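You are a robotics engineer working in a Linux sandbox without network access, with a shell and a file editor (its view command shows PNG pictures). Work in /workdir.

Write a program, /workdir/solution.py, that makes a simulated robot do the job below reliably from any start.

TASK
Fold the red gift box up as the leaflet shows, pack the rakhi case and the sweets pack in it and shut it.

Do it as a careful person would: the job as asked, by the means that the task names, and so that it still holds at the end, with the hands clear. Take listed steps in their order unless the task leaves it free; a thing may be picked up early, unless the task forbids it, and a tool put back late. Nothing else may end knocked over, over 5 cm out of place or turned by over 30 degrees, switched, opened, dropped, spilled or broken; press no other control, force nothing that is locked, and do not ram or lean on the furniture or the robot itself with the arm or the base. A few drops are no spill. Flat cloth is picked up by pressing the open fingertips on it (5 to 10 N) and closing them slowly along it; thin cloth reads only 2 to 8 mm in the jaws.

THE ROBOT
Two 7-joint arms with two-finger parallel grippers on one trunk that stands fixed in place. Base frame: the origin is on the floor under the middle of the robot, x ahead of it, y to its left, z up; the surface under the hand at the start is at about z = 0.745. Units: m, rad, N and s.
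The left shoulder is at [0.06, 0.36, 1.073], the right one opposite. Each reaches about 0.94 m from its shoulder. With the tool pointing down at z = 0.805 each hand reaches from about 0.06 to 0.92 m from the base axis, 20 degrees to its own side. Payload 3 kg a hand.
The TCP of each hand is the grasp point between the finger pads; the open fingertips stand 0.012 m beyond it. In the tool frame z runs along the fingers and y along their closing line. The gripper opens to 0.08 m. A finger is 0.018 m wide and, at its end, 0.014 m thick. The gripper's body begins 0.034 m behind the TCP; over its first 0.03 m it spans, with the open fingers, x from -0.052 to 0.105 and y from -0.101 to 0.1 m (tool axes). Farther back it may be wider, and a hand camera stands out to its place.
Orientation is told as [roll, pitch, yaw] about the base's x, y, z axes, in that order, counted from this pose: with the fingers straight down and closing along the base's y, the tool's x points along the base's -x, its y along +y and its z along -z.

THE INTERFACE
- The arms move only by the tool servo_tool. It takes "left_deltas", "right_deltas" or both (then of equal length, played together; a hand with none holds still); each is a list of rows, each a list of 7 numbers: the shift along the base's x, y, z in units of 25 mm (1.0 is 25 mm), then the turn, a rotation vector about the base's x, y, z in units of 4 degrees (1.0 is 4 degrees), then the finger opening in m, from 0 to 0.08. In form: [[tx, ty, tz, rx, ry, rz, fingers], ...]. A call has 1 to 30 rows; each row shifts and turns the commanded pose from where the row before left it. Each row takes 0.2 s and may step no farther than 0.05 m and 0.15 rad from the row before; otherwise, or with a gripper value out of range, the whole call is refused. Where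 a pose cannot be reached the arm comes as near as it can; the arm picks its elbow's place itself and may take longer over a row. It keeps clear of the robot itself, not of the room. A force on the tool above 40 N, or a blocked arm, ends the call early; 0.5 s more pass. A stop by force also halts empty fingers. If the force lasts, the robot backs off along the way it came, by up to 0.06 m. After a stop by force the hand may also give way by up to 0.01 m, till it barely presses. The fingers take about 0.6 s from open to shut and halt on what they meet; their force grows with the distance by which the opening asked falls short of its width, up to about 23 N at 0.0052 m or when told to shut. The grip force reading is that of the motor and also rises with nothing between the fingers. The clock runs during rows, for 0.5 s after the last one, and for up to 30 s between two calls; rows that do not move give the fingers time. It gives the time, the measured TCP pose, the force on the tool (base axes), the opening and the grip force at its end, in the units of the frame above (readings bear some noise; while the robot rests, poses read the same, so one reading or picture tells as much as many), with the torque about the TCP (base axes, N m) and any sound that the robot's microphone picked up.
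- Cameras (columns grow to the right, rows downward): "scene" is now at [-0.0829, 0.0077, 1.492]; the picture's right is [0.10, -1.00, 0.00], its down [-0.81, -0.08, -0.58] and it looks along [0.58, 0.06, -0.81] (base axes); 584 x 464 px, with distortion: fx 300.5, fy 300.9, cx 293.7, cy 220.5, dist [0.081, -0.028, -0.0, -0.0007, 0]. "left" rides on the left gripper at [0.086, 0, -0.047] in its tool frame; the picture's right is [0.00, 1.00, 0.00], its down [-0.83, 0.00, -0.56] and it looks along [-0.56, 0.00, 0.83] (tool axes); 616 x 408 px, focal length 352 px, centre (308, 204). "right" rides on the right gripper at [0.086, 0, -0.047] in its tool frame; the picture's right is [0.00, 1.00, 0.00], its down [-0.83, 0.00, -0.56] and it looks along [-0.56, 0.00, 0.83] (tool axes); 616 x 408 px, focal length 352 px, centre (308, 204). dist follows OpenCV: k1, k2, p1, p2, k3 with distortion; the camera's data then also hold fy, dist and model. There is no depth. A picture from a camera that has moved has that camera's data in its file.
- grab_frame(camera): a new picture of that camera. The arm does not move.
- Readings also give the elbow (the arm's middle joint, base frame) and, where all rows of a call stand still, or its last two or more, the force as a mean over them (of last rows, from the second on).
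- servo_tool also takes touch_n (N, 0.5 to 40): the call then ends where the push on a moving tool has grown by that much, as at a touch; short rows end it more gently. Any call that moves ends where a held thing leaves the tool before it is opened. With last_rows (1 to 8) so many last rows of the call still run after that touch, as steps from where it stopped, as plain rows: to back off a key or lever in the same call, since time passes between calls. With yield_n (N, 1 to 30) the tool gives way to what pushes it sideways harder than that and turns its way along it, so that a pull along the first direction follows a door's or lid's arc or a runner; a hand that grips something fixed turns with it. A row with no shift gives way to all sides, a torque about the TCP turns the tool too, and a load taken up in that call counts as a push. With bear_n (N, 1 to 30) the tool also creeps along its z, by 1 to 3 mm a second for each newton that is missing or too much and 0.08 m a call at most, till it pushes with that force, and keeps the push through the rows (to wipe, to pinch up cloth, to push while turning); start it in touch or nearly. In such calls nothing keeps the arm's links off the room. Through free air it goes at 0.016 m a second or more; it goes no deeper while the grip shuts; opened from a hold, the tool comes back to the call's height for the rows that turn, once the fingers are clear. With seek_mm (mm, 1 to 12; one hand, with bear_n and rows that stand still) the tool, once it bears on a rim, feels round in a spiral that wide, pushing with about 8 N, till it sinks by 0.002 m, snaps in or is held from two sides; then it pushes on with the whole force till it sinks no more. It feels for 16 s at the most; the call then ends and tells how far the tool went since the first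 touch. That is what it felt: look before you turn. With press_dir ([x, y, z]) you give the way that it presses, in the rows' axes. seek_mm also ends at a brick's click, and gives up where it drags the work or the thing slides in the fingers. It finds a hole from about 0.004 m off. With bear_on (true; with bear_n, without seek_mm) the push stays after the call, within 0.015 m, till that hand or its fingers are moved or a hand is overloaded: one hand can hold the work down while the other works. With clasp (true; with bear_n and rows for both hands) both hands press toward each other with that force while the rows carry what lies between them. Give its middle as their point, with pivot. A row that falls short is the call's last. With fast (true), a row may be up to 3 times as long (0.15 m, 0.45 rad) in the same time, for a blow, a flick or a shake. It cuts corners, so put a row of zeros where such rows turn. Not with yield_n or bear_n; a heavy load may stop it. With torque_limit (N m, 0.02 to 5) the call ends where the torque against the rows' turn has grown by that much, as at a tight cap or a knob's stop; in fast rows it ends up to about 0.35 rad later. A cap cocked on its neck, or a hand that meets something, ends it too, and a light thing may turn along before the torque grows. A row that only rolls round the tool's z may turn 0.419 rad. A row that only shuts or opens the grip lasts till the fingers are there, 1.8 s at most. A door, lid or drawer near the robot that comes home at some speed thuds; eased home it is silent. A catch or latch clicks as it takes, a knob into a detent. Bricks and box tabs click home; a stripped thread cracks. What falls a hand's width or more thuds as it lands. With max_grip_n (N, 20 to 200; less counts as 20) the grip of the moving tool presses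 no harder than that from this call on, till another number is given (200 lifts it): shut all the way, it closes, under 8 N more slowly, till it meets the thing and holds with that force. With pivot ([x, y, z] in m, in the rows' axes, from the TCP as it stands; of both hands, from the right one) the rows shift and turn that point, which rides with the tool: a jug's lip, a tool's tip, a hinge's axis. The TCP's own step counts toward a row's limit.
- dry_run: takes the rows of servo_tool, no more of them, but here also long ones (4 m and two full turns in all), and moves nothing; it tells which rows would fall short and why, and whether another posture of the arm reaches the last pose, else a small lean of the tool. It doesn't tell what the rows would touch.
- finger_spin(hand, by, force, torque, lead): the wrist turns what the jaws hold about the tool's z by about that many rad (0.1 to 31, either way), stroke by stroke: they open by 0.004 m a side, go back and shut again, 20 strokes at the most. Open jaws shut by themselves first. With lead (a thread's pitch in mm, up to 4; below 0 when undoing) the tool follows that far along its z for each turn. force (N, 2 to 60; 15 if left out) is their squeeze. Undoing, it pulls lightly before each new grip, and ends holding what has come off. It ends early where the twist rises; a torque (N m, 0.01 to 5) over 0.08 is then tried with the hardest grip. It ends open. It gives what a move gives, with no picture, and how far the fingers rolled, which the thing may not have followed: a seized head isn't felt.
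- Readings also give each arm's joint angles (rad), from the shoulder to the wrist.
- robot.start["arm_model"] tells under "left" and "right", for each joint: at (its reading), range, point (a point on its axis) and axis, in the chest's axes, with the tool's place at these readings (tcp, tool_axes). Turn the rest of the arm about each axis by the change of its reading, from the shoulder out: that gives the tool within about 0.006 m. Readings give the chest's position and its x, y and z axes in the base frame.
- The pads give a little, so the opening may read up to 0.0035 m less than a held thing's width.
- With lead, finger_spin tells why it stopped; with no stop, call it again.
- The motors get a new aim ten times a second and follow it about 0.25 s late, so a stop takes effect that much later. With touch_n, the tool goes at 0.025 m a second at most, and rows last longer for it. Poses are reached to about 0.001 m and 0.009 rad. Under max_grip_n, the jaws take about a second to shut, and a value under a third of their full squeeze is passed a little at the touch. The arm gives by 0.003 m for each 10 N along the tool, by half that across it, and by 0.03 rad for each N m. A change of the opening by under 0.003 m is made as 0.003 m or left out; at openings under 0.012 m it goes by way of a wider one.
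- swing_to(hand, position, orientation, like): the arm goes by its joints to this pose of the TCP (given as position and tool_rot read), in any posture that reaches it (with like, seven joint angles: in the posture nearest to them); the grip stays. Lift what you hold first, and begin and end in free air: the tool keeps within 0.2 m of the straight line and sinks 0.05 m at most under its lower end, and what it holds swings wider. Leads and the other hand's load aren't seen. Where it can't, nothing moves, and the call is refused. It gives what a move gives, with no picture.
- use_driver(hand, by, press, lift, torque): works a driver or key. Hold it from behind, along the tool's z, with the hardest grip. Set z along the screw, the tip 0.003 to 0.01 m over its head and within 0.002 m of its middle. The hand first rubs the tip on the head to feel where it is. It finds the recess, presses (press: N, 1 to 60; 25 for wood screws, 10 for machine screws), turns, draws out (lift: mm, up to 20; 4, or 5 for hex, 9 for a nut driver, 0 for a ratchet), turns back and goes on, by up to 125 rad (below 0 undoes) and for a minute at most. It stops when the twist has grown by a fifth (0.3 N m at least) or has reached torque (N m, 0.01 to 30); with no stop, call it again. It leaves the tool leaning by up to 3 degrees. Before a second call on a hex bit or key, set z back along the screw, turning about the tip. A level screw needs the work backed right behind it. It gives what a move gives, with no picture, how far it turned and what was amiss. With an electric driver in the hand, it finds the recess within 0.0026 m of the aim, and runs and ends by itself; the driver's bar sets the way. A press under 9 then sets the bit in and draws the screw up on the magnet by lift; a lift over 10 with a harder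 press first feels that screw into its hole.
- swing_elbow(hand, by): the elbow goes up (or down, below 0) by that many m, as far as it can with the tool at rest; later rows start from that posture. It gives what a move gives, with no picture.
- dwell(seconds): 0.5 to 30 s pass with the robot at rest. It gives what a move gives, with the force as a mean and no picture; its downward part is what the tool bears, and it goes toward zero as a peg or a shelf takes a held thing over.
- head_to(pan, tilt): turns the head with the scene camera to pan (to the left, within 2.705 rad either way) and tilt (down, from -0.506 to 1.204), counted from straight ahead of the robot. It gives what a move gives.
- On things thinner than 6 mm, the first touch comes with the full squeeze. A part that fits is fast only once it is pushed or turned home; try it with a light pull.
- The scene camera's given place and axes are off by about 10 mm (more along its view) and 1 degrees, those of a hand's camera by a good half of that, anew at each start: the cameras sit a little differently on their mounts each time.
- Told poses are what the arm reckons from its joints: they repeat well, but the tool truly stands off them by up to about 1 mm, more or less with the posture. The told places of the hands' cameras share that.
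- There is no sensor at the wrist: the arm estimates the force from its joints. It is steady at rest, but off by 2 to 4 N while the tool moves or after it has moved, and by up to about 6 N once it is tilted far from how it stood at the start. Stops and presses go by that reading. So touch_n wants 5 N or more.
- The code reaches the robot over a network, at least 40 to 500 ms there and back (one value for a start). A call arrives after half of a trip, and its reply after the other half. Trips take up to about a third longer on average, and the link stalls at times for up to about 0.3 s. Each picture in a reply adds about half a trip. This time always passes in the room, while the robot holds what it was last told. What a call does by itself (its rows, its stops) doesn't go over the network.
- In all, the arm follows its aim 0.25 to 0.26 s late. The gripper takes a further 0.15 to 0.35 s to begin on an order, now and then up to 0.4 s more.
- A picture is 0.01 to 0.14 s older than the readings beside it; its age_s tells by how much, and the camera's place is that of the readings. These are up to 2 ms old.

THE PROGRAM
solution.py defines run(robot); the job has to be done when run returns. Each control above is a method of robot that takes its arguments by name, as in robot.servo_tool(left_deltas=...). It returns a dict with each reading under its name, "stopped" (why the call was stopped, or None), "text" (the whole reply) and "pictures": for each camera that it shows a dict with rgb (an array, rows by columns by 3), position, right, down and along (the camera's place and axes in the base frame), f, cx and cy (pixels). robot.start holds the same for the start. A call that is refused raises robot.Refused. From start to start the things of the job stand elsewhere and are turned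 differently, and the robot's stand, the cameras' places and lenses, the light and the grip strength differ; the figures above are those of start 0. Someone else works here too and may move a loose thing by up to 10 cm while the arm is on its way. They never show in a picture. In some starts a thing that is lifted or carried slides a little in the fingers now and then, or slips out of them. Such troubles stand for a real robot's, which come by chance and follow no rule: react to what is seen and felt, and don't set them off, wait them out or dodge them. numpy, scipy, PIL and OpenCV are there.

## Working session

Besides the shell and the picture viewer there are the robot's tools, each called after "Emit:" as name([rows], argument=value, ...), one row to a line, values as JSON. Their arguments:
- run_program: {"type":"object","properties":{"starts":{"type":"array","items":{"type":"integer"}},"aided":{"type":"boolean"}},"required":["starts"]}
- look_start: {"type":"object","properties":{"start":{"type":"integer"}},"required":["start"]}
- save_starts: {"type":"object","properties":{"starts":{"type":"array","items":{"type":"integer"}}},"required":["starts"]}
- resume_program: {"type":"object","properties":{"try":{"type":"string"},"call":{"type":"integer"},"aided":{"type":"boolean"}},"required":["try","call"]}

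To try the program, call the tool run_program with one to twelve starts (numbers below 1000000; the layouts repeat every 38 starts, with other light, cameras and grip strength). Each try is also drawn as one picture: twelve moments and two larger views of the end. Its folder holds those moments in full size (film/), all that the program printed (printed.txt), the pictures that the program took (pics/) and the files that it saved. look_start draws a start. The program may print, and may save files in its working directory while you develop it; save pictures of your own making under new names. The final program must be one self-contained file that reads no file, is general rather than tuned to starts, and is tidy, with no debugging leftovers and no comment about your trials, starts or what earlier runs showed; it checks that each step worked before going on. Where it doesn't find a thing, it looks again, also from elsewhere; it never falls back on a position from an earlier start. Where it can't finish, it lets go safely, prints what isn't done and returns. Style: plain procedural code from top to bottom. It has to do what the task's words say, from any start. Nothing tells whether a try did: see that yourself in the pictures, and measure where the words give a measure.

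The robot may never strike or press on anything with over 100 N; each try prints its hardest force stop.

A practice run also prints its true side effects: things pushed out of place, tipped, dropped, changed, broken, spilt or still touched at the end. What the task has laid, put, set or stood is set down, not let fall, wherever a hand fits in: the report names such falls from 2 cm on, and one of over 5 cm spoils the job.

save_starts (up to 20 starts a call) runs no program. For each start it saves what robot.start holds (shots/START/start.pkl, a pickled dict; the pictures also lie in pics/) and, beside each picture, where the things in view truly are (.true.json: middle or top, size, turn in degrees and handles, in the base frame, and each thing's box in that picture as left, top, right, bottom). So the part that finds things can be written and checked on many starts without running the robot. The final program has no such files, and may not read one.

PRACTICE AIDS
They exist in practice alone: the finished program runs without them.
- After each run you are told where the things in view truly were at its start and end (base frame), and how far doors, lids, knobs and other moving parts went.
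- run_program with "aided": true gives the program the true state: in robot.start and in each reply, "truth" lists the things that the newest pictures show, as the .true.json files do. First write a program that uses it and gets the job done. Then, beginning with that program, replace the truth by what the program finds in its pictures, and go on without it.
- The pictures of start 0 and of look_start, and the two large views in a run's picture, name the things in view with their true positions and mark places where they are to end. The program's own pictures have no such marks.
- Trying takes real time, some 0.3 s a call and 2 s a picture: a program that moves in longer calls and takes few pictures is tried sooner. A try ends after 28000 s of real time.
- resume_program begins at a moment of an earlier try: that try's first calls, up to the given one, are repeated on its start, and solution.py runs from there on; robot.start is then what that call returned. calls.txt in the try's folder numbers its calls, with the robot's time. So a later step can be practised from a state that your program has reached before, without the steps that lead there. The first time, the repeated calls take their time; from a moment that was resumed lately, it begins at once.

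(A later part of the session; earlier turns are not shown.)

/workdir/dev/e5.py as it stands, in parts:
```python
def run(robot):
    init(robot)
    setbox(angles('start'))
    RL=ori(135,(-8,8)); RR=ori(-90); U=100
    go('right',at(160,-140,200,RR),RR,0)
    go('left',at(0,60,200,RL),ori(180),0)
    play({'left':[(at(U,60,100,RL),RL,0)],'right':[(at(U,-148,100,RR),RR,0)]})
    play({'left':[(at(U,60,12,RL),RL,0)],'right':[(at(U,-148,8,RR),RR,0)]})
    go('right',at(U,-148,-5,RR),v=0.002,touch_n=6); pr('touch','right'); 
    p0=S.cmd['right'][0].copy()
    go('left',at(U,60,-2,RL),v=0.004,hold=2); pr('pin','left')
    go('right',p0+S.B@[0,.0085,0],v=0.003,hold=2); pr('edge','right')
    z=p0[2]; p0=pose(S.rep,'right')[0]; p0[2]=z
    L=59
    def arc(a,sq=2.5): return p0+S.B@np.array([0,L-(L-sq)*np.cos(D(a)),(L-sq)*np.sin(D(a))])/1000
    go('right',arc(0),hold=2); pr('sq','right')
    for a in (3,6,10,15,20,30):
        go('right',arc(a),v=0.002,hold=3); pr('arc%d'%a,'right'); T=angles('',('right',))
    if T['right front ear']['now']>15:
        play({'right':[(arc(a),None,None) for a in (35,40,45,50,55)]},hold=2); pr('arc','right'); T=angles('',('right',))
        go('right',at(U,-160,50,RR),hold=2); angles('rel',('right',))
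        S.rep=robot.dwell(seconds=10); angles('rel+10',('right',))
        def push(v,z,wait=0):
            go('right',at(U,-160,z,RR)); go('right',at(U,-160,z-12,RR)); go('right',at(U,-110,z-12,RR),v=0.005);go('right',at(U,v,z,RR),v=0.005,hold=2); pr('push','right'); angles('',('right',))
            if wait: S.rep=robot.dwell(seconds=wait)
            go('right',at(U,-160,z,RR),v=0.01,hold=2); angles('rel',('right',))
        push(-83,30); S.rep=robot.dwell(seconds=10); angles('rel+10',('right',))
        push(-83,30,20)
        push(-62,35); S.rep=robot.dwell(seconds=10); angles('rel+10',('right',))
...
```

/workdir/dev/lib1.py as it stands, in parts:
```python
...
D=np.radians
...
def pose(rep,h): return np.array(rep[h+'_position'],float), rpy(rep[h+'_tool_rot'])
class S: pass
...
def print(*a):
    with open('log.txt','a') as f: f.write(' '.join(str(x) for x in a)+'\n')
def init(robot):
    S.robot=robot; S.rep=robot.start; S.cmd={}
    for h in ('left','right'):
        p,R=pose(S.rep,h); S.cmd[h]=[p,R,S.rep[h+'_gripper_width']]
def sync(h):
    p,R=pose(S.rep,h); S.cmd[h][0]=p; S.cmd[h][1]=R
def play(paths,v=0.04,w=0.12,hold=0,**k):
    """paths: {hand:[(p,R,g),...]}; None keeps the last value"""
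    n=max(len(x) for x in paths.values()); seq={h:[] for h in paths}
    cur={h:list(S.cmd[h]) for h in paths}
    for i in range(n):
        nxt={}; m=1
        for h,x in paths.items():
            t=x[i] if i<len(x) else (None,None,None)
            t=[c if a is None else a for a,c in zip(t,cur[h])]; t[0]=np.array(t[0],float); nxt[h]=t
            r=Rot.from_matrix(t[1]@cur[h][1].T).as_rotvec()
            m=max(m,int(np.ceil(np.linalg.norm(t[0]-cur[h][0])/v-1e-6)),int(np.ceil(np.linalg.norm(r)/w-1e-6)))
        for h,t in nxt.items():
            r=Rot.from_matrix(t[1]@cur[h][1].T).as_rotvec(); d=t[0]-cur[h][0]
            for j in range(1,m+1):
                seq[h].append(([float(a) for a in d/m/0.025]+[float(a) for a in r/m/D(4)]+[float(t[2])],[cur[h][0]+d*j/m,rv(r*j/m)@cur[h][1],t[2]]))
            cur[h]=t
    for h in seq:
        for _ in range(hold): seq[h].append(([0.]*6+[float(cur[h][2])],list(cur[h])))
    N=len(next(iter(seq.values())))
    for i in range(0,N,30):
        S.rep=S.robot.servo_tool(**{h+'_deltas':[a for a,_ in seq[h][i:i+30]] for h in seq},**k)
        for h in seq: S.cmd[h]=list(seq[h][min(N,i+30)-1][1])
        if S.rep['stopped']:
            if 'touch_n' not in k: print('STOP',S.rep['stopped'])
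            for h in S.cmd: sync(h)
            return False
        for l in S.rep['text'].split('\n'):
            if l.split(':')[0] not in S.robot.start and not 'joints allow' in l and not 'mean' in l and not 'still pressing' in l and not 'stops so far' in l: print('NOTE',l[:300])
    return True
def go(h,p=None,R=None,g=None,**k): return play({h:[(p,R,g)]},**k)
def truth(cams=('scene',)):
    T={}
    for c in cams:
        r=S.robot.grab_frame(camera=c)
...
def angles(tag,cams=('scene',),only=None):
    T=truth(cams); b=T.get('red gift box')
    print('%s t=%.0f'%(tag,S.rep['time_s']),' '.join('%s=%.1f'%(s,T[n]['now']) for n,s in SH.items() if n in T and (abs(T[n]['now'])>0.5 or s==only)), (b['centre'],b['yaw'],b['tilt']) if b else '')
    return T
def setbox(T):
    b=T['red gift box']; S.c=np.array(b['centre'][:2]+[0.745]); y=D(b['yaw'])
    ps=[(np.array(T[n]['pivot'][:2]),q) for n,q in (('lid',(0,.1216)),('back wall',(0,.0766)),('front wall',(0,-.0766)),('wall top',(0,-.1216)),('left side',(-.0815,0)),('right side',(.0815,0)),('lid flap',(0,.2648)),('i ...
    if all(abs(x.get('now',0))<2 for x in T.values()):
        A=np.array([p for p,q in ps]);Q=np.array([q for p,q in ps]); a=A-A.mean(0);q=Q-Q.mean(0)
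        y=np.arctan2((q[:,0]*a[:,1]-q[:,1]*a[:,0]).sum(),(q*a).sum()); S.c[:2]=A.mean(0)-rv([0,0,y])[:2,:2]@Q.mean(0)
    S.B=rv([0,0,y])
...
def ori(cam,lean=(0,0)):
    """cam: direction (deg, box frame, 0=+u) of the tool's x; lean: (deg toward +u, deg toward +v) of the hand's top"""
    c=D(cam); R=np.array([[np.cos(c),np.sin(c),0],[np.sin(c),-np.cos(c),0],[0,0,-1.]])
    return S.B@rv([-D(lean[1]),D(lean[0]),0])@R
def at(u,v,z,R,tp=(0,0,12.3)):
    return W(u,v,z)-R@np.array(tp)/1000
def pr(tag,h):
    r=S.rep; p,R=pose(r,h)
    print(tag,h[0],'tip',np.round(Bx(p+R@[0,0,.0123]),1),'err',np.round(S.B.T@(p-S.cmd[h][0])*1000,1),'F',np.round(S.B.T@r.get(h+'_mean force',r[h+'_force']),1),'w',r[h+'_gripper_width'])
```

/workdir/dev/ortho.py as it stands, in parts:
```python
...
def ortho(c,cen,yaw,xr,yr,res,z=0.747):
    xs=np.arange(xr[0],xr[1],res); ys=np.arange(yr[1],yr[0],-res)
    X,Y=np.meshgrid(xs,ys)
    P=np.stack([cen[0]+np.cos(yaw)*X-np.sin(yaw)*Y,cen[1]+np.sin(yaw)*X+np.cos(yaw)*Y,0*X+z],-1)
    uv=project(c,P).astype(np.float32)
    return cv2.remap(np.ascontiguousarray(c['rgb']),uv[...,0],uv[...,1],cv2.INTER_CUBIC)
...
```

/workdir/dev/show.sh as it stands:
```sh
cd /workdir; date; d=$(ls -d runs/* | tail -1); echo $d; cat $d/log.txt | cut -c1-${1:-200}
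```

Emit:
run_program(starts=[14], aided=true)

```text
start 14: the program ran to its end; ended at 26 s after 21 calls; force stops 0; side effects: post box right side is still touched; post box right back ear is still touched; picture: runs/013_start14/film.png
truly, at the start (base frame, m): red gift box middle [0.475, -0.02, 0.746], turned -89.0 degrees; rakhi case middle [0.553, 0.188, 0.754], turned -168.0 degrees; red gift box inside top [0.477, -0.02, 0.748], turned -89.0 degrees; sweets pack middle [0.553, -0.249, 0.754], turned 146.0 degrees; red gift box right back ear middle [0.576, -0.123, 0.746], turned to 0.0 degrees (shut 90.0, open 0.0); red gift box right side middle [0.477, -0.125, 0.746], turned to 0.0 degrees (shut 90.0, open 0.0); red gift box right lid wing middle [0.673, -0.111, 0.746], turned to 0.0 degrees (shut 90.0, open 0.0); red gift box right front ear middle [0.375, -0.126, 0.746], turned to -0.0 degrees (shut 90.0, open 0.0); red gift box back wall middle [0.575, -0.019, 0.746], turned to -0.0 degrees (shut 90.0, open 0.0); orange t-shirt middle [0.721, 0.405, 0.777], its own corners (two of the hem, then the upper outer ends) [[0.642, 0.4, 0.746], [0.714, 0.408, 0.746], [0.77, 0.306, 0.746], [0.666, 0.482, 0.746]], the middle of its top edge [0.805, 0.382, 0.75], 20% lying open; red gift box left back ear middle [0.572, 0.085, 0.746], turned to 0.0 degrees (shut 90.0, open 0.0); red gift box left lid wing middle [0.67, 0.077, 0.746], turned to 0.0 degrees (shut 90.0, open 0.0); red gift box lid middle [0.669, -0.017, 0.746], turned to 0.0 degrees (shut 90.0, open 0.0); red gift box left side middle [0.474, 0.084, 0.746], turned to 0.0 degrees (shut 90.0, open 0.0); red gift box front wall middle [0.376, -0.022, 0.746], turned to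 -0.0 degrees (shut 90.0, open 0.0); red gift box wall top middle [0.35, -0.023, 0.746], turned to -0.0 degrees (shut 90.0, open 0.0)
truly, at the end (base frame, m): red gift box middle [0.477, -0.021, 0.747], turned -89.0 degrees; rakhi case middle [0.553, 0.188, 0.754], turned -168.0 degrees; red gift box inside top [0.479, -0.021, 0.748], turned -89.0 degrees; red gift box right front ear middle [0.377, -0.127, 0.747], turned to 1.0 degrees (shut 90.0, open 0.0); red gift box right side middle [0.479, -0.125, 0.746], turned to -0.0 degrees (shut 90.0, open 0.0); red gift box back wall middle [0.577, -0.019, 0.746], turned to 0.0 degrees (shut 90.0, open 0.0); red gift box wall top middle [0.352, -0.023, 0.747], turned to -0.0 degrees (shut 90.0, open 0.0); red gift box inner wall middle [0.327, -0.023, 0.747], turned to -0.0 degrees (shut 90.0, open 0.0); red gift box front wall middle [0.378, -0.023, 0.747], turned to -0.0 degrees (shut 90.0, open 0.0); red gift box right lid wing middle [0.675, -0.111, 0.746], turned to 0.0 degrees (shut 90.0, open 0.0); red gift box lid middle [0.671, -0.017, 0.747], turned to -0.0 degrees (shut 90.0, open 0.0); red gift box left back ear middle [0.574, 0.085, 0.747], turned to 0.0 degrees (shut 90.0, open 0.0); red gift box left front ear middle [0.374, 0.081, 0.747], turned to -0.0 degrees (shut 90.0, open 0.0); red gift box left side middle [0.475, 0.083, 0.747], turned to -0.0 degrees (shut 90.0, open 0.0); red gift box left lid wing middle [0.672, 0.077, 0.747], turned to -0.0 degrees (shut 90.0, open 0.0); red gift box lid flap middle [0.76, -0.015, 0.747], turned to -0.0 degrees (shut 90.0, open 0.0)
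truly, parts that move: red gift box right back ear turns from 90 (shut) to 0 (open) degrees: 0 at the start, 0 to 0 on the way, 0 at the end; red gift box right side turns from 90 (shut) to 0 (open) degrees: 0 at the start, 0 to 0 on the way, -0 at the end; red gift box right lid wing turns from 90 (shut) to 0 (open) degrees: 0 at the start, 0 to 0 on the way, 0 at the end; red gift box right front ear turns from 90 (shut) to 0 (open) degrees: -0 at the start, -0 to 3.6 on the way, 1 at the end; red gift box back wall turns from 90 (shut) to 0 (open) degrees: -0 at the start, -0 to -0 on the way, 0 at the end; red gift box left back ear turns from 90 (shut) to 0 (open) degrees: 0 at the start, 0 to 0 on the way, 0 at the end; red gift box left lid wing turns from 90 (shut) to 0 (open) degrees: 0 at the start, 0 to 0 on the way, -0 at the end; red gift box lid turns from 90 (shut) to 0 (open) degrees: 0 at the start, 0 to 0 on the way, -0 at the end
```

```bash
bash /workdir/dev/show.sh
```

```text
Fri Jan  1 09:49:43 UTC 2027
runs/013_start14
start t=0  ([0.475, -0.02, 0.746], -89.0, 0)
touch r tip [ 100.2 -147.9    0.2] err [0. 0. 0.] F [ 0.6 -0.7 -2.6] w 0.0
pin l tip [100.5  60.2   4.4] err [0.5 0.2 6.4] F [-0.3 -4.6 13.9] w 0.0
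edge r tip [ 100.6 -140.2    0.3] err [ 0.4 -0.8  0.1] F [ 1.  -2.3 -1.9] w 0.0
sq r tip [ 100.6 -139.3    0.3] err [ 0.  -1.6  0.1] F [ 0.6 -4.5 -1.8] w 0.0
arc3 r tip [ 100.6 -138.9    3. ] err [ 0.  -1.3 -0.2] F [-0.3 -4.1 -2.8] w 0.0
 t=17 RFE=2.1 ([0.477, -0.021, 0.747], -89.0, 0)
arc6 r tip [ 100.9 -138.6    5.4] err [ 0.3 -1.2 -0.7] F [ 0.3 -4.3 -3.1] w 0.0
 t=18 RFE=3.6 ([0.477, -0.021, 0.747], -89.0, 0)
arc10 r tip [ 100.6 -136.4   10.1] err [-0.   0.4  0.1] F [ 0.2  0.1 -1.7] w 0.0
 t=20 RFE=1.0 ([0.477, -0.021, 0.747], -89.0, 0)
arc15 r tip [ 100.7 -135.7   14.5] err [ 0.1  0.1 -0.3] F [ 1.6  0.  -3.1] w 0.0
 t=22 RFE=1.0 ([0.477, -0.021, 0.747], -89.0, 0)
arc20 r tip [ 100.7 -134.5   19.6] err [ 0.1 -0.2  0.1] F [ 1.3  0.1 -2.2] w 0.0
 t=24 RFE=1.0 ([0.477, -0.021, 0.747], -89.0, 0)
arc30 r tip [ 101.  -130.5   29. ] err [ 0.4 -0.4  0.6] F [ 0.8  2.  -3.3] w 0.0
 t=26 RFE=1.0 ([0.477, -0.021, 0.747], -89.0, 0)
```

```bash
cd /workdir/dev && python3 - <<'EOF'
s=open('e5.py').read()
s=s.replace("RL=ori(135,(-8,8)); RR=ori(-90); U=100","RL=ori(110,(-4,12)); RR=ori(0,(0,-3)); U=100; g=0.05; tp=(0,-25*np.sign((S.B.T@RR)[1,1]),12.3)")
s=s.replace("U,60,","U,100,").replace("at(U,-148,100,RR),RR,0)","at(U,-140,100,RR,tp),RR,g)").replace("at(U,-148,8,RR),RR,0)","at(U,-140,8,RR,tp),RR,g)").replace("at(U,-148,-5,RR)","at(U,-140,-5,RR,tp)").replace("[0,.0085,0]","[0,.0095,0]").replace("sq=2.5","sq=3")
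s=s.replace("        go('right',at(U,-160,50,RR),hold=2); angles('rel',('right',))","        go('right',arc(55)+S.B@[0,-.003,.02],hold=2); angles('rel',('right',))\n        RR=ori(-90); go('right',at(U,-160,120,RR)); go('right',R=RR,g=0)")
open('e5.py','w').write(s)
EOF
cat lib1.py e5.py > ../solution.py
```

```text
(no output)
```

Emit:
run_program(starts=[14], aided=true)

```text
start 14: the program ran to its end; ended at 150 s after 64 calls; force stops 1, the hardest at 61 N; side effects: post box right side is still touched; picture: runs/014_start14/film.png
truly, at the start (base frame, m): red gift box middle [0.475, -0.02, 0.746], turned -89.0 degrees; rakhi case middle [0.553, 0.188, 0.754], turned -168.0 degrees; red gift box inside top [0.477, -0.02, 0.748], turned -89.0 degrees; sweets pack middle [0.553, -0.249, 0.754], turned 146.0 degrees; red gift box right back ear middle [0.576, -0.123, 0.746], turned to 0.0 degrees (shut 90.0, open 0.0); red gift box right side middle [0.477, -0.125, 0.746], turned to 0.0 degrees (shut 90.0, open 0.0); red gift box right lid wing middle [0.673, -0.111, 0.746], turned to 0.0 degrees (shut 90.0, open 0.0); red gift box right front ear middle [0.375, -0.126, 0.746], turned to -0.0 degrees (shut 90.0, open 0.0); red gift box back wall middle [0.575, -0.019, 0.746], turned to -0.0 degrees (shut 90.0, open 0.0); orange t-shirt middle [0.721, 0.405, 0.777], its own corners (two of the hem, then the upper outer ends) [[0.642, 0.4, 0.746], [0.714, 0.408, 0.746], [0.77, 0.306, 0.746], [0.666, 0.482, 0.746]], the middle of its top edge [0.805, 0.382, 0.75], 20% lying open; red gift box left back ear middle [0.572, 0.085, 0.746], turned to 0.0 degrees (shut 90.0, open 0.0); red gift box left lid wing middle [0.67, 0.077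, 0.746], turned to 0.0 degrees (shut 90.0, open 0.0); red gift box lid middle [0.669, -0.017, 0.746], turned to 0.0 degrees (shut 90.0, open 0.0); red gift box left side middle [0.474, 0.084, 0.746], turned to 0.0 degrees (shut 90.0, open 0.0); red gift box front wall middle [0.376, -0.022, 0.746], turned to -0.0 degrees (shut 90.0, open 0.0); red gift box wall top middle [0.35, -0.023, 0.746], turned to -0.0 degrees (shut 90.0, open 0.0)
truly, at the end (base frame, m): red gift box middle [0.52, -0.016, 0.747], turned -85.0 degrees; rakhi case middle [0.553, 0.188, 0.754], turned -168.0 degrees; red gift box inside top [0.522, -0.016, 0.748], turned -85.0 degrees; red gift box right side middle [0.529, -0.12, 0.746], turned to -0.0 degrees (shut 90.0, open 0.0); red gift box back wall middle [0.619, -0.008, 0.746], turned to -0.0 degrees (shut 90.0, open 0.0); red gift box inner wall middle [0.37, -0.028, 0.746], turned to -0.0 degrees (shut 90.0, open 0.0); red gift box wall top middle [0.396, -0.026, 0.746], turned to 0.0 degrees (shut 90.0, open 0.0); red gift box right lid wing middle [0.723, -0.095, 0.747], turned to 0.0 degrees (shut 90.0, open 0.0); red gift box front wall middle [0.421, -0.024, 0.747], turned to -0.0 degrees (shut 90.0, open 0.0); red gift box lid middle [0.713, -0.001, 0.746], turned to 0.0 degrees (shut 90.0, open 0.0); red gift box left back ear middle [0.61, 0.095, 0.747], turned to 0.0 degrees (shut 90.0, open 0.0); red gift box left side middle [0.512, 0.088, 0.746], turned to -0.0 degrees (shut 90.0, open 0.0); red gift box left front ear middle [0.411, 0.079, 0.747], turned to -0.0 degrees (shut 90.0, open 0.0); red gift box left lid wing middle [0.708, 0.093, 0.746], turned to 0.0 degrees (shut 90.0, open 0.0); red gift box lid flap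 middle [0.802, 0.006, 0.746], turned to 0.0 degrees (shut 90.0, open 0.0); gift box leaflet middle [0.943, -0.082, 0.878], turned -96.0 degrees
truly, parts that move: red gift box right back ear turns from 90 (shut) to 0 (open) degrees: 0 at the start, 0 to 0 on the way, 0 at the end; red gift box right side turns from 90 (shut) to 0 (open) degrees: 0 at the start, 0 to 0 on the way, -0 at the end; red gift box right lid wing turns from 90 (shut) to 0 (open) degrees: 0 at the start, 0 to 0 on the way, 0 at the end; red gift box right front ear turns from 90 (shut) to 0 (open) degrees: -0 at the start, -0 to 47.7 on the way, 21.9 at the end; red gift box back wall turns from 90 (shut) to 0 (open) degrees: -0 at the start, -0 to -0 on the way, -0 at the end; red gift box left back ear turns from 90 (shut) to 0 (open) degrees: 0 at the start, 0 to 0 on the way, 0 at the end; red gift box left lid wing turns from 90 (shut) to 0 (open) degrees: 0 at the start, 0 to 0 on the way, 0 at the end; red gift box lid turns from 90 (shut) to 0 (open) degrees: 0 at the start, 0 to 0 on the way, 0 at the end
```

```bash
bash /workdir/dev/show.sh
```

```text
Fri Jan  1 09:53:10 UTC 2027
runs/014_start14
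start t=0  ([0.475, -0.02, 0.746], -89.0, 0)
touch r tip [ 100.1 -115.3    1.8] err [0. 0. 0.] F [-1.1 -0.9 -2. ] w 0.0504
pin l tip [100.1 100.8   4.5] err [0.1 0.7 6.5] F [-1.7 -3.5 14. ] w 0.0
edge r tip [ 100.1 -106.2    2.3] err [ 0.1 -0.4  0.5] F [-1.4  0.7 -0.6] w 0.0505
sq r tip [ 100.2 -105.1    2.3] err [ 0.  -1.8  0.5] F [-0.  -2.4  0.6] w 0.0514
arc3 r tip [ 100.2 -104.5    4.7] err [ 0.  -1.3 -0. ] F [ 0.1 -4.1 -2.2] w 0.0514
 t=19 RFE=2.6 ([0.477, -0.021, 0.746], -89.0, 0)
arc6 r tip [ 100.3 -104.3    7.8] err [ 0.1 -1.3  0.1] F [ 0.1 -4.4 -2.1] w 0.0514
 t=21 RFE=5.6 ([0.477, -0.021, 0.746], -89.0, 0)
arc10 r tip [ 100.4 -104.    11.5] err [ 0.2 -1.6 -0. ] F [ 0.7 -4.2 -1.4] w 0.0514
 t=22 RFE=9.2 ([0.477, -0.021, 0.746], -89.0, 0)
arc15 r tip [  99.8 -102.6   16.1] err [-0.3 -1.3 -0.2] F [-0.  -3.3 -1.6] w 0.0515
 t=24 RFE=13.8 ([0.477, -0.021, 0.746], -89.0, 0)
arc20 r tip [ 100.3 -101.7   21.2] err [ 0.1 -1.8  0.2] F [ 1.  -1.3 -2.4] w 0.0512
 t=26 RFE=19.0 ([0.477, -0.021, 0.746], -89.0, 0)
arc30 r tip [100.3 -97.2  30.6] err [ 0.2 -1.4  0.8] F [-0.5 -3.5  0.3] w 0.0512
 t=28 RFE=28.8 ([0.477, -0.021, 0.746], -89.0, 0)
NOTE right hand out of reach, approached as far as the arm can: row 5 (row 5: the arm would meet the other arm; short by 0.005 m and 0.0 rad)
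arc r tip [100.2 -85.5  45.6] err [-0.  -6.1 -2.1] F [-0.2 -2.4  1.6] w 0.0512
 t=30 RFE=47.7 ([0.477, -0.021, 0.746], -89.0, 0)
NOTE right hand out of reach, approached as far as the arm can: row 1 (row 1: the arm would meet the other arm; short by 0.02 m and 0.0 rad)
rel t=31 RFE=47.7 ([0.477, -0.021, 0.746], -89.0, 0)
rel+10 t=46 RFE=20.9 ([0.477, -0.021, 0.746], -89.0, 0)
STOP stopped in row 1 (right hand): the force on the tool passed its limit at 61 N (the readings are from after the stop); the commanded pose is now the measured one
push r tip [ 99.4 -83.   28.6] err [-0.6 -0.  -1.4] F [ 1.9 -0.5 -2.5] w 0.0001
 t=54 RFE=32.9 ([0.519, -0.015, 0.747], -86.0, 0)
rel t=56 RFE=21.9 ([0.519, -0.015, 0.747], -86.0, 0)
rel+10 t=67 RFE=21.9 ([0.519, -0.015, 0.747], -86.0, 0)
push r tip [ 99.4 -83.   28.2] err [-0.6 -0.  -1.8] F [-0.2 -0.2 -1.2] w 0.0
 t=74 RFE=21.9 ([0.519, -0.015, 0.746], -86.0, 0)
rel t=97 RFE=21.9 ([0.52, -0.015, 0.747], -86.0, 0)
push r tip [100. -62.  33.] err [-0. -0. -2.] F [-2.2  2.4 -1.1] w 0.0
 t=105 RFE=21.9 ([0.52, -0.016, 0.746], -86.0, 0)
rel t=108 RFE=21.9 ([0.52, -0.016, 0.746], -85.0, 0)
rel+10 t=119 RFE=21.9 ([0.52, -0.016, 0.747], -85.0, 0)
NOTE right hand out of reach, approached as far as the arm can: row 12 (row 12: the arm would meet the other arm; short by 0.005 m and 0.0 rad)
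push r tip [100.1 -62.2  30.5] err [  0.1 -17.1  -4.5] F [ 0.4 -1.2 -0.5] w 0.0
 t=126 RFE=21.9 ([0.52, -0.016, 0.746], -85.0, 0)
rel t=129 RFE=21.9 ([0.52, -0.016, 0.747], -85.0, 0)
rel+20 t=150 RFE=21.9 ([0.52, -0.016, 0.747], -85.0, 0)
```

```bash
cd /workdir/dev && python3 - <<'EOF'
s=open('lib1.py').read()
s=s.replace("""print('NOTE',l[:300])
""","""print('NOTE',l[:300])
        if 'out of reach' in S.rep['text']:
            for h in seq: sync(h)
            if S.strict: raise SystemExit
            return False
""").replace("S.robot=robot;","S.robot=robot; S.strict=False;")
s=s.replace("""    if all(abs(x.get('now',0))<2 for x in T.values()):
""","""    if not all(abs(x.get('now',0))<2 for n,x in T.items() if n in ('back wall','front wall','lid','wall top')):
        ps=[(p,q) for p,q in ps if abs(q[1])<.1]
    if len(ps)>1:
""")
open('lib1.py','w').write(s)
EOF
grep -n "" ../runs/014_start14/calls.txt | sed -n 18,24p
cat > e6.py <<'EOF'
def run(robot):
    init(robot)
    setbox(angles('start',('right','scene')))
    U=100
    go('right',S.cmd['right'][0]+S.B@[0,-.003,.03],hold=2); angles('rel',('right',))
    go('left',S.cmd['left'][0]+[0,0,.03]); sync('left')
    RL=ori(135,(-8,8))
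    go('left',at(60,170,20,RL),RL); go('left',at(60,170,-2,RL),v=0.005)
    RR=ori(-90); go('right',at(U,-160,120,RR)); go('right',R=RR,g=0)
    go('right',at(U,-160,4,RR)); go('right',at(U,-139,4,RR),hold=2); angles('',('right',))
EOF

```

```text
18:18 26.2 s servo_tool
19:19 26.3 s grab_frame
20:20 28.5 s servo_tool
21:21 28.6 s grab_frame
22:22 30.2 s servo_tool
23:23 30.3 s grab_frame
24:24 31.1 s servo_tool
```

```bash
cd /workdir/dev && cat > e6.py <<'EOF'
def run(robot):
    init(robot)
    setbox(angles('start',('right','scene')))
    U=100
    go('right',S.cmd['right'][0]+S.B@[0,-.003,.03],hold=2); angles('rel',('right',))
    go('left',S.cmd['left'][0]+[0,0,.03]); sync('left')
    RL=ori(135,(-8,8))
    go('left',at(40,190,20,RL),RL); go('left',at(40,190,-2,RL),v=0.005)
    RR=ori(-90); go('right',at(U,-160,120,RR)); go('right',R=RR,g=0)
    go('right',at(U,-160,8,RR)); angles('',('right',))
    L=59
    def P(a):
        t=D(a)
        if a<90: return at(U,-73-(L*np.cos(t)+1.5*np.sin(t))-9,1.5+L*np.sin(t)-15,RR)
        return at(U,-73-(44*np.cos(t)+1.5*np.sin(t))-9,1.5+44*np.sin(t)-1.5*np.cos(t),RR)
    def push(a0,a1,wait=0):
        play({'right':[(P(a),None,None) for a in np.arange(a0,a1+1,10)]},hold=3); pr('push','right'); angles('',('right',))
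        if wait: S.rep=robot.dwell(seconds=wait)
        play({'right':[(P(a),None,None) for a in np.arange(a1,a0-1,-10)]+[(P(a0)+S.B@[0,-.01,0],None,None)]},hold=3); pr('rel','right'); angles('rel',('right',))
    push(20,70); push(20,90); S.rep=robot.dwell(seconds=10); angles('rel+10',('right',))
    push(30,90); push(30,90,20); push(30,110); push(30,130); push(40,150);  push(40,170); S.rep=robot.dwell(seconds=20); angles('rel+20',('right',))
EOF
cat lib1.py e6.py > ../solution.py
```

```text
(no output)
```

Emit:
resume_program(try="014_start14", call=23, aided=true)

```text
start 14: the program ran to its end; ended at 146 s after 48 calls; force stops 0; side effects: post box lid is still touched; picture: runs/015_start14/film.png
truly, at the start (base frame, m): red gift box middle [0.475, -0.02, 0.746], turned -89.0 degrees; rakhi case middle [0.553, 0.188, 0.754], turned -168.0 degrees; red gift box inside top [0.477, -0.02, 0.748], turned -89.0 degrees; sweets pack middle [0.553, -0.249, 0.754], turned 146.0 degrees; red gift box right back ear middle [0.576, -0.123, 0.746], turned to 0.0 degrees (shut 90.0, open 0.0); red gift box right side middle [0.477, -0.125, 0.746], turned to 0.0 degrees (shut 90.0, open 0.0); red gift box right lid wing middle [0.673, -0.111, 0.746], turned to 0.0 degrees (shut 90.0, open 0.0); red gift box right front ear middle [0.375, -0.126, 0.746], turned to -0.0 degrees (shut 90.0, open 0.0); red gift box back wall middle [0.575, -0.019, 0.746], turned to -0.0 degrees (shut 90.0, open 0.0); orange t-shirt middle [0.721, 0.405, 0.777], its own corners (two of the hem, then the upper outer ends) [[0.642, 0.4, 0.746], [0.714, 0.408, 0.746], [0.77, 0.306, 0.746], [0.666, 0.482, 0.746]], the middle of its top edge [0.805, 0.382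, 0.75], 20% lying open; red gift box left back ear middle [0.572, 0.085, 0.746], turned to 0.0 degrees (shut 90.0, open 0.0); red gift box left lid wing middle [0.67, 0.077, 0.746], turned to 0.0 degrees (shut 90.0, open 0.0); red gift box lid middle [0.669, -0.017, 0.746], turned to 0.0 degrees (shut 90.0, open 0.0); red gift box left side middle [0.474, 0.084, 0.746], turned to 0.0 degrees (shut 90.0, open 0.0); red gift box front wall middle [0.376, -0.022, 0.746], turned to -0.0 degrees (shut 90.0, open 0.0); red gift box wall top middle [0.35, -0.023, 0.746], turned to -0.0 degrees (shut 90.0, open 0.0)
truly, at the end (base frame, m): red gift box middle [0.481, -0.022, 0.747], turned -89.0 degrees; rakhi case middle [0.553, 0.188, 0.754], turned -168.0 degrees; red gift box inside top [0.482, -0.022, 0.748], turned -89.0 degrees; red gift box lid middle [0.674, -0.017, 0.746], turned to 0.0 degrees (shut 90.0, open 0.0); red gift box right lid wing middle [0.679, -0.111, 0.747], turned to 0.0 degrees (shut 90.0, open 0.0); red gift box right front ear middle [0.411, -0.127, 0.775], turned to 91.2 degrees (shut 90.0, open 0.0); red gift box back wall middle [0.58, -0.019, 0.746], turned to -0.0 degrees (shut 90.0, open 0.0); red gift box lid flap middle [0.763, -0.015, 0.746], turned to 0.0 degrees (shut 90.0, open 0.0); red gift box inner wall middle [0.33, -0.025, 0.747], turned to -0.0 degrees (shut 90.0, open 0.0); red gift box wall top middle [0.356, -0.025, 0.747], turned to -0.0 degrees (shut 90.0, open 0.0); red gift box front wall middle [0.381, -0.024, 0.747], turned to 0.0 degrees (shut 90.0, open 0.0); red gift box right back ear middle [0.582, -0.123, 0.747], turned to 0.1 degrees (shut 90.0, open 0.0); red gift box left lid wing middle [0.675, 0.077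, 0.746], turned to 0.0 degrees (shut 90.0, open 0.0); red gift box right side middle [0.483, -0.126, 0.747], turned to 0.0 degrees (shut 90.0, open 0.0); red gift box left back ear middle [0.577, 0.084, 0.747], turned to 0.1 degrees (shut 90.0, open 0.0); red gift box left front ear middle [0.377, 0.08, 0.747], turned to 0.0 degrees (shut 90.0, open 0.0)
truly, parts that move: red gift box right back ear turns from 90 (shut) to 0 (open) degrees: 0 at the start, 0 to 0.1 on the way, 0.1 at the end; red gift box right side turns from 90 (shut) to 0 (open) degrees: 0 at the start, 0 to 0.2 on the way, 0 at the end; red gift box right lid wing turns from 90 (shut) to 0 (open) degrees: 0 at the start, 0 to 0 on the way, 0 at the end; red gift box right front ear turns from 90 (shut) to 0 (open) degrees: -0 at the start, -0 to 170.5 on the way, 91.2 at the end; red gift box back wall turns from 90 (shut) to 0 (open) degrees: -0 at the start, -0 to -0 on the way, -0 at the end; red gift box left back ear turns from 90 (shut) to 0 (open) degrees: 0 at the start, 0 to 0.1 on the way, 0.1 at the end; red gift box left lid wing turns from 90 (shut) to 0 (open) degrees: 0 at the start, 0 to 0 on the way, 0 at the end; red gift box lid turns from 90 (shut) to 0 (open) degrees: 0 at the start, 0 to 0 on the way, 0 at the end
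```

```bash
bash /workdir/dev/show.sh
```

```text
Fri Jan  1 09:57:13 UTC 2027
runs/015_start14
start t=30 RFE=47.7 ([0.477, -0.021, 0.746], -89.0, 0)
NOTE right hand out of reach, approached as far as the arm can: row 1 (row 1: the arm would meet the other arm; short by 0.03 m and 0.0 rad)
rel t=32 RFE=47.7 ([0.477, -0.021, 0.746], -89.0, 0)
 t=41  ([0.48, -0.022, 0.747], -89.0, 0)
push r tip [ 100.  -102.4   40.7] err [-0.1  1.2 -1.2] F [ 1.2 -1.3 -1.2] w 0.0
 t=44 RFE=67.0 ([0.48, -0.022, 0.747], -89.0, 0)
rel r tip [ 100.  -146.1    6.2] err [-0.1  1.8 -0.5] F [ 1.7  0.2 -0.2] w 0.0
rel t=47  ([0.48, -0.022, 0.747], -89.0, 0)
push r tip [ 99.9 -82.4  44.6] err [-0.2  1.1 -0.9] F [-0.3 -1.  -1.8] w 0.0
 t=50 RFE=87.2 ([0.481, -0.022, 0.747], -89.0, 0)
rel r tip [ 100.4 -146.2    6.3] err [ 0.3  1.7 -0.4] F [-0.8 -0.  -3.5] w 0.0
rel t=53  ([0.481, -0.022, 0.747], -89.0, 0)
rel+10 t=64  ([0.481, -0.022, 0.747], -89.0, 0)
push r tip [100.1 -81.8  44.7] err [ 0.1  1.7 -0.8] F [-0.7  0.3 -3.3] w 0.0
 t=66 RFE=87.8 ([0.481, -0.022, 0.747], -89.0, 0)
rel r tip [ 100.1 -142.2   14.8] err [-0.   1.6 -1.2] F [ 1.5  0.1 -3. ] w 0.0
rel t=69 RFE=46.8 ([0.481, -0.022, 0.747], -89.0, 0)
push r tip [100.2 -82.5  44.5] err [ 0.1  1.  -1. ] F [ 0.6  2.  -4.1] w 0.0
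 t=72 RFE=87.2 ([0.481, -0.022, 0.747], -89.0, 0)
rel r tip [ 100.3 -142.6   15.6] err [ 0.2  1.2 -0.4] F [ 0.3  0.9 -1.7] w 0.0
rel t=95 RFE=50.1 ([0.481, -0.022, 0.747], -89.0, 0)
push r tip [100.2 -67.   42.4] err [ 0.1  1.3 -1. ] F [-0.4 -0.3 -2.7] w 0.0
 t=98 RFE=106.8 ([0.481, -0.022, 0.747], -89.0, 0)
rel r tip [ 100.3 -142.4   15.1] err [ 0.2  1.4 -0.9] F [-0.6  1.5  0.4] w 0.0
rel t=102 RFE=56.2 ([0.481, -0.022, 0.747], -89.0, 0)
push r tip [100.2 -53.6  36. ] err [ 0.1  1.3 -0.2] F [ 1.3 -0.4 -1.7] w 0.0
 t=105 RFE=127.6 ([0.481, -0.022, 0.747], -89.0, 0)
rel r tip [ 100.1 -142.6   15.5] err [-0.   1.2 -0.5] F [-0.3 -1.2 -2.1] w 0.0
rel t=109 RFE=67.0 ([0.481, -0.022, 0.747], -89.0, 0)
push r tip [100.1 -43.2  24. ] err [-0.   1.4 -0.8] F [ 0.2  0.2 -1.3] w 0.0
 t=113 RFE=149.2 ([0.481, -0.022, 0.747], -89.0, 0)
rel r tip [ 100.1 -136.9   24. ] err [-0.   1.2 -0.4] F [ 2.5 -0.7 -3.4] w 0.0
rel t=117 RFE=79.0 ([0.481, -0.022, 0.747], -89.0, 0)
push r tip [100.2 -37.3   9.9] err [ 0.1  1.6 -0.7] F [-0.4  1.  -2. ] w 0.0
 t=121 RFE=170.5 ([0.481, -0.022, 0.747], -89.0, 0)
rel r tip [ 100.7 -136.8   23.5] err [ 0.6  1.3 -0.9] F [ 0.6  1.2 -1.3] w 0.0
rel t=125 RFE=91.2 ([0.481, -0.022, 0.747], -89.0, 0)
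rel+20 t=146 RFE=91.2 ([0.481, -0.022, 0.747], -89.0, 0)
```

```bash
cd /workdir/dev
cat > e7.py <<'EOF'
def run(robot):
    init(robot)
    setbox(angles('start'))
    go('right',at(200,0,200,ori(-90)))
    for lean in (0,-20):
        RL=ori(180,(lean,0))
        go('left',at(-45,0,100,RL),RL,0); go('left',at(-45,0,8,RL)); 
        go('left',at(-45,0,-2.5-lean*0.1,RL),v=0.003,hold=3); pr('pin','left')
        p=S.cmd['left'][0].copy()
        for d in (3,6,12,20):
            go('left',p+S.B@[d/1000,0,0],v=0.002,hold=3); pr('drag','left')
        T=angles('',('left',))
        for d in (10,0):
            go('left',p+S.B@[d/1000,0,0],v=0.002,hold=3); pr('drag','left')
        go('left',at(-45,0,20,RL))
        T=angles('',('left','scene')); setbox(T)
    RR=ori(-90,(3,0)); g=0.05
    tp=(0,g*500*np.sign((S.B.T@RR)[0,1]),12.3)
    go('right',at(134,0,150,RR,tp),RR,g); go('right',at(134,0,8,RR,tp))
    go('right',at(134,0,-5,RR,tp),v=0.002,touch_n=6); pr('touch','right'); 
    p0=S.cmd['right'][0].copy()
    go('left',at(-45,0,6,RL)); go('left',at(-44,-2.5,-4,RL),v=0.003,hold=3); pr('pin','left')
    go('right',p0+S.B@[-.009,0,0],v=0.003,hold=2); pr('edge','right')
    z=p0[2]; p0=pose(S.rep,'right')[0]; p0[2]=z
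    L=45
    def arc(a,sq=5): return p0+S.B@np.array([-L+(L-sq)*np.cos(D(a)),0,(L-sq)*np.sin(D(a))])/1000
    go('right',arc(0),v=0.001,hold=3); pr('sq','right'); pr('','left');
    for a in (3,6,9,12,16,20,30):
        go('right',arc(a),v=0.002,hold=3); pr('arc%d'%a,'right'); pr('','left'); angles('',('right',))
EOF
cat lib1.py e7.py > ../solution.py
```

```text
(no output)
```

Emit:
run_program(starts=[14], aided=true)

```text
start 14: the program ran to its end; ended at 61 s after 49 calls; force stops 0; side effects: post box is still touched; picture: runs/016_start14/film.png
truly, at the start (base frame, m): red gift box middle [0.475, -0.02, 0.746], turned -89.0 degrees; rakhi case middle [0.553, 0.188, 0.754], turned -168.0 degrees; red gift box inside top [0.477, -0.02, 0.748], turned -89.0 degrees; sweets pack middle [0.553, -0.249, 0.754], turned 146.0 degrees; red gift box right back ear middle [0.576, -0.123, 0.746], turned to 0.0 degrees (shut 90.0, open 0.0); red gift box right side middle [0.477, -0.125, 0.746], turned to 0.0 degrees (shut 90.0, open 0.0); red gift box right lid wing middle [0.673, -0.111, 0.746], turned to 0.0 degrees (shut 90.0, open 0.0); red gift box right front ear middle [0.375, -0.126, 0.746], turned to -0.0 degrees (shut 90.0, open 0.0); red gift box back wall middle [0.575, -0.019, 0.746], turned to -0.0 degrees (shut 90.0, open 0.0); orange t-shirt middle [0.721, 0.405, 0.777], its own corners (two of the hem, then the upper outer ends) [[0.642, 0.4, 0.746], [0.714, 0.408, 0.746], [0.77, 0.306, 0.746], [0.666, 0.482, 0.746]], the middle of its top edge [0.805, 0.382, 0.75], 20% lying open; red gift box left back ear middle [0.572, 0.085, 0.746], turned to 0.0 degrees (shut 90.0, open 0.0); red gift box left lid wing middle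 [0.67, 0.077, 0.746], turned to 0.0 degrees (shut 90.0, open 0.0); red gift box lid middle [0.669, -0.017, 0.746], turned to 0.0 degrees (shut 90.0, open 0.0); red gift box left side middle [0.474, 0.084, 0.746], turned to 0.0 degrees (shut 90.0, open 0.0); red gift box front wall middle [0.376, -0.022, 0.746], turned to -0.0 degrees (shut 90.0, open 0.0); red gift box wall top middle [0.35, -0.023, 0.746], turned to -0.0 degrees (shut 90.0, open 0.0)
truly, at the end (base frame, m): red gift box middle [0.478, -0.024, 0.746], turned -89.0 degrees; red gift box inside top [0.479, -0.024, 0.748], turned -89.0 degrees; sweets pack middle [0.553, -0.249, 0.754], turned 146.0 degrees; red gift box right side middle [0.48, -0.128, 0.748], turned to 3.6 degrees (shut 90.0, open 0.0); red gift box left side middle [0.475, 0.08, 0.747], turned to 0.0 degrees (shut 90.0, open 0.0); red gift box right front ear middle [0.378, -0.13, 0.748], turned to 0.0 degrees (shut 90.0, open 0.0); red gift box right back ear middle [0.579, -0.126, 0.748], turned to 0.0 degrees (shut 90.0, open 0.0); red gift box front wall middle [0.378, -0.026, 0.747], turned to 0.0 degrees (shut 90.0, open 0.0); red gift box back wall middle [0.577, -0.022, 0.746], turned to 0.0 degrees (shut 90.0, open 0.0); red gift box left front ear middle [0.374, 0.078, 0.747], turned to 0.0 degrees (shut 90.0, open 0.0); red gift box wall top middle [0.352, -0.027, 0.747], turned to -0.0 degrees (shut 90.0, open 0.0); red gift box inner wall middle [0.327, -0.027, 0.747], turned to -0.0 degrees (shut 90.0, open 0.0); red gift box lid middle [0.671, -0.02, 0.747], turned to -0.0 degrees (shut 90.0, open 0.0); red gift box right lid wing middle [0.676, -0.114, 0.747], turned to 0.0 degrees (shut 90.0, open 0.0); red gift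 box lid flap middle [0.76, -0.018, 0.747], turned to 0.0 degrees (shut 90.0, open 0.0)
truly, parts that move: red gift box right back ear turns from 90 (shut) to 0 (open) degrees: 0 at the start, 0 to 0 on the way, 0 at the end; red gift box right side turns from 90 (shut) to 0 (open) degrees: 0 at the start, 0 to 14.5 on the way, 3.6 at the end; red gift box right lid wing turns from 90 (shut) to 0 (open) degrees: 0 at the start, 0 to 0 on the way, 0 at the end; red gift box right front ear turns from 90 (shut) to 0 (open) degrees: -0 at the start, -0 to -0 on the way, 0 at the end; red gift box back wall turns from 90 (shut) to 0 (open) degrees: -0 at the start, -0 to -0 on the way, 0 at the end; red gift box left back ear turns from 90 (shut) to 0 (open) degrees: 0 at the start, 0 to 0 on the way, 0 at the end; red gift box left lid wing turns from 90 (shut) to 0 (open) degrees: 0 at the start, 0 to 0 on the way, 0 at the end; red gift box lid turns from 90 (shut) to 0 (open) degrees: 0 at the start, 0 to 0 on the way, -0 at the end
```

```bash
bash /workdir/dev/show.sh
```

```text
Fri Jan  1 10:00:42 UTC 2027
runs/016_start14
start t=0  ([0.475, -0.02, 0.746], -89.0, 0)
pin l tip [-44.9  -0.    2.8] err [ 0.1 -0.1  5.3] F [-4.3 -3.7 12.8] w 0.0
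drag l tip [-42.6   0.7   2.7] err [-0.5  0.6  5.2] F [-5.9 -1.9 11.8] w 0.0
drag l tip [-39.6   0.8   2.8] err [-0.5  0.7  5.3] F [-5.5 -1.7 11.2] w 0.0
drag l tip [-33.4   1.4   2.8] err [-0.4  1.3  5.3] F [-5.3 -1.3 10.4] w 0.0
drag l tip [-25.7   1.1   2.7] err [-0.6  1.1  5.2] F [-5.2  0.2 12. ] w 0.0
 t=15  ([0.477, -0.039, 0.746], -89.0, 0)
drag l tip [-32.1   0.3   3.1] err [2.9 0.3 5.6] F [ 5.  -2.4  9.4] w 0.0
drag l tip [-42.5   0.6   2.7] err [2.5 0.6 5.2] F [ 4.8 -0.5 10.9] w 0.0
 t=20  ([0.476, -0.022, 0.747], -89.0, 0)
pin l tip [-44.9  -0.1   5.6] err [ 0.1 -0.1  6.1] F [-1.7 -4.2 16.9] w 0.0
drag l tip [-43.2   0.6   5.6] err [-1.2  0.5  6.1] F [-4.  -3.3 17. ] w 0.0
drag l tip [-41.1   1.2   5.7] err [-2.1  1.1  6.2] F [-5.3 -2.1 16.7] w 0.0
drag l tip [-35.1   1.4   5.8] err [-2.1  1.3  6.3] F [-5.9 -1.7 16. ] w 0.0
drag l tip [-26.7   1.5   5.9] err [-1.7  1.4  6.4] F [-7.  -1.3 15.2] w 0.0
 t=32  ([0.479, -0.04, 0.746], -88.0, 0)
drag l tip [-31.8   0.9   5.8] err [3.1 0.8 6.2] F [ 7.4 -0.9 13.9] w 0.0
drag l tip [-42.1   0.8   5.7] err [2.8 0.7 6.1] F [ 7.1 -0.1 14.4] w 0.0
 t=37  ([0.477, -0.024, 0.747], -89.0, 0)
touch r tip [109.   -0.2   2. ] err [0. 0. 0.] F [ 1.3 -0.6 -0.8] w 0.0498
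pin l tip [-44.9   0.2   5.8] err [-0.9  2.6  9.8] F [-3.4 -3.  25.8] w 0.0
edge r tip [101.   -0.5   2.3] err [ 1.  -0.3  0.3] F [ 5.3  1.  -0.5] w 0.0507
sq r tip [100.   -0.2   2.3] err [3.9 0.3 0.3] F [11.3  0.   0.5] w 0.0521
 l tip [-44.9   0.2   5.8] err [-0.9  2.6  9.8] F [-3.5 -3.  25.9] w 0.0
arc3 r tip [100.2  -0.4   2.8] err [ 4.2  0.1 -1.3] F [11.4  1.1 -0.6] w 0.0522
 l tip [-45.    0.3   5.8] err [-1.   2.7  9.8] F [-3.6 -3.  26. ] w 0.0
 t=50 RS=0.9 ([0.477, -0.024, 0.746], -89.0, 0)
arc6 r tip [99.8 -0.1  4.8] err [ 3.9  0.4 -1.4] F [ 9.3  1.4 -2.2] w 0.0522
 l tip [-45.    0.3   5.8] err [-1.   2.7  9.8] F [-3.7 -3.  26. ] w 0.0
 t=52 RS=3.6 ([0.478, -0.024, 0.746], -89.0, 0)
arc9 r tip [99.7 -0.5  6.8] err [ 4.1  0.  -1.5] F [ 8.5  1.1 -1.2] w 0.0522
 l tip [-45.1   0.3   5.8] err [-1.1  2.7  9.8] F [-3.9 -2.9 26.1] w 0.0
 t=53 RS=5.9 ([0.478, -0.024, 0.746], -89.0, 0)
arc12 r tip [99.3 -0.1  9. ] err [ 4.1  0.4 -1.3] F [ 8.8  1.  -2. ] w 0.0522
 l tip [-45.1   0.4   5.8] err [-1.1  2.8  9.8] F [-4.1 -2.9 26. ] w 0.0
 t=55 RS=9.0 ([0.478, -0.024, 0.746], -89.0, 0)
arc16 r tip [98.7 -0.2 11.7] err [ 4.2  0.4 -1.3] F [ 8.1  1.7 -3.5] w 0.0522
 l tip [-45.2   0.4   5.8] err [-1.2  2.8  9.8] F [-4.2 -2.8 26. ] w 0.0
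 t=57 RS=12.3 ([0.478, -0.024, 0.746], -89.0, 0)
arc20 r tip [98.2 -0.4 13.3] err [ 4.5  0.2 -2.4] F [11.3 -0.1 -3.4] w 0.0524
 l tip [-45.3   0.4   5.8] err [-1.3  2.8  9.8] F [-4.4 -2.8 26.1] w 0.0
 t=58 RS=14.5 ([0.478, -0.024, 0.746], -89.0, 0)
arc30 r tip [90.6 -1.2 21.9] err [-0.1 -0.7 -0.1] F [ 2.7 -0.8 -2.5] w 0.05
 l tip [-45.3   0.4   5.8] err [-1.3  2.8  9.8] F [-4.  -2.7 26. ] w 0.0
 t=60 RS=3.6 ([0.478, -0.024, 0.746], -89.0, 0)
```

```bash
cd /workdir/dev && cat >> lib1.py <<'EOF'
def row(a,b,g=0.0):
    return [float(x) for x in (b[0]-a[0])/0.025]+[float(x) for x in Rot.from_matrix(b[1]@a[1].T).as_rotvec()/D(4)]+[g]
def dry(paths):
    k={}
    n=max(len(x) for x in paths.values())
    for h,x in paths.items():
        x=[S.cmd[h]]+list(x)+[x[-1]]*(n-len(x))
        k[h+'_deltas']=[row(a,b,b[2]) for a,b in zip(x,x[1:])]
    return S.robot.dry_run(**k)
EOF
cat > e8.py <<'EOF'
import re
def run(robot):
    init(robot)
    setbox(angles('start'))
    def probe(name,cl,ll,cr,lr,dv=0,axis=0,dz=0):
        RL=ori(cl,ll); RR=ori(cr,lr)
        if axis==0:
            L=[(at(-150,0,250,RL),RL,0),(at(-40,0,5,RL),RL,0),(at(-40,0,5,RL),RL,0)]; R=[(at(220,dv,250,RR),RR,0),(at(220,dv,5+dz,RR),RR,0),(at(-40,dv,5+dz,RR),RR,0)]
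        else:
            L=[(at(-150,140,250,RL),RL,0),(at(0,140,5,RL),RL,0),(at(0,140,5,RL),RL,0)]; R=[(at(150,-120,250,RR),RR,0),(at(dv,-120,5+dz,RR),RR,0),(at(dv,140,5+dz,RR),RR,0)]
        r=dry({'left':L,'right':R})
        if name=='first': print(r)
        print(name,cl,ll,cr,lr,dv,dz,'|',re.findall(r'row \d[^()]*?short by [\d.]+ m',r['text']))
    probe('first',180,(0,0),0,(0,0))
    for l in (10,20,30): probe('u',180,(-l,0),0,(l,0))
    for dv in (50,100,150,-100): probe('u',180,(0,0),0,(0,0),dv)
    for l in (20,35,45): probe('u camin',0,(-l,0),180,(l,0))
    probe('u',180,(-20,0),0,(0,0)); probe('u',180,(-20,0),-90,(3,0));probe('u',180,(-20,0),-90,(3,0),0,0,30)
    probe('u',-90,(0,0),-90,(0,0)); probe('u',-90,(-25,0),-90,(25,0))
    probe('v',90,(0,0),-90,(0,0),0,1);probe('v',90,(0,15),-90,(0,-15),0,1)
    probe('v',180,(0,0),0,(0,0),0,1); probe('v',180,(-20,0),0,(0,0),0,1); probe('v',90,(0,15),0,(0,0),0,1);probe('v',90,(-20,15),0,(20,0),0,1);probe('v',135,(-10,10),0,(0,0),0,1)
    probe('v',180,(-20,0),0,(0,0),60,1);probe('v',180,(-20,0),0,(20,0),60,1)
EOF
cat lib1.py e8.py > ../solution.py
```

```text
(no output)
```

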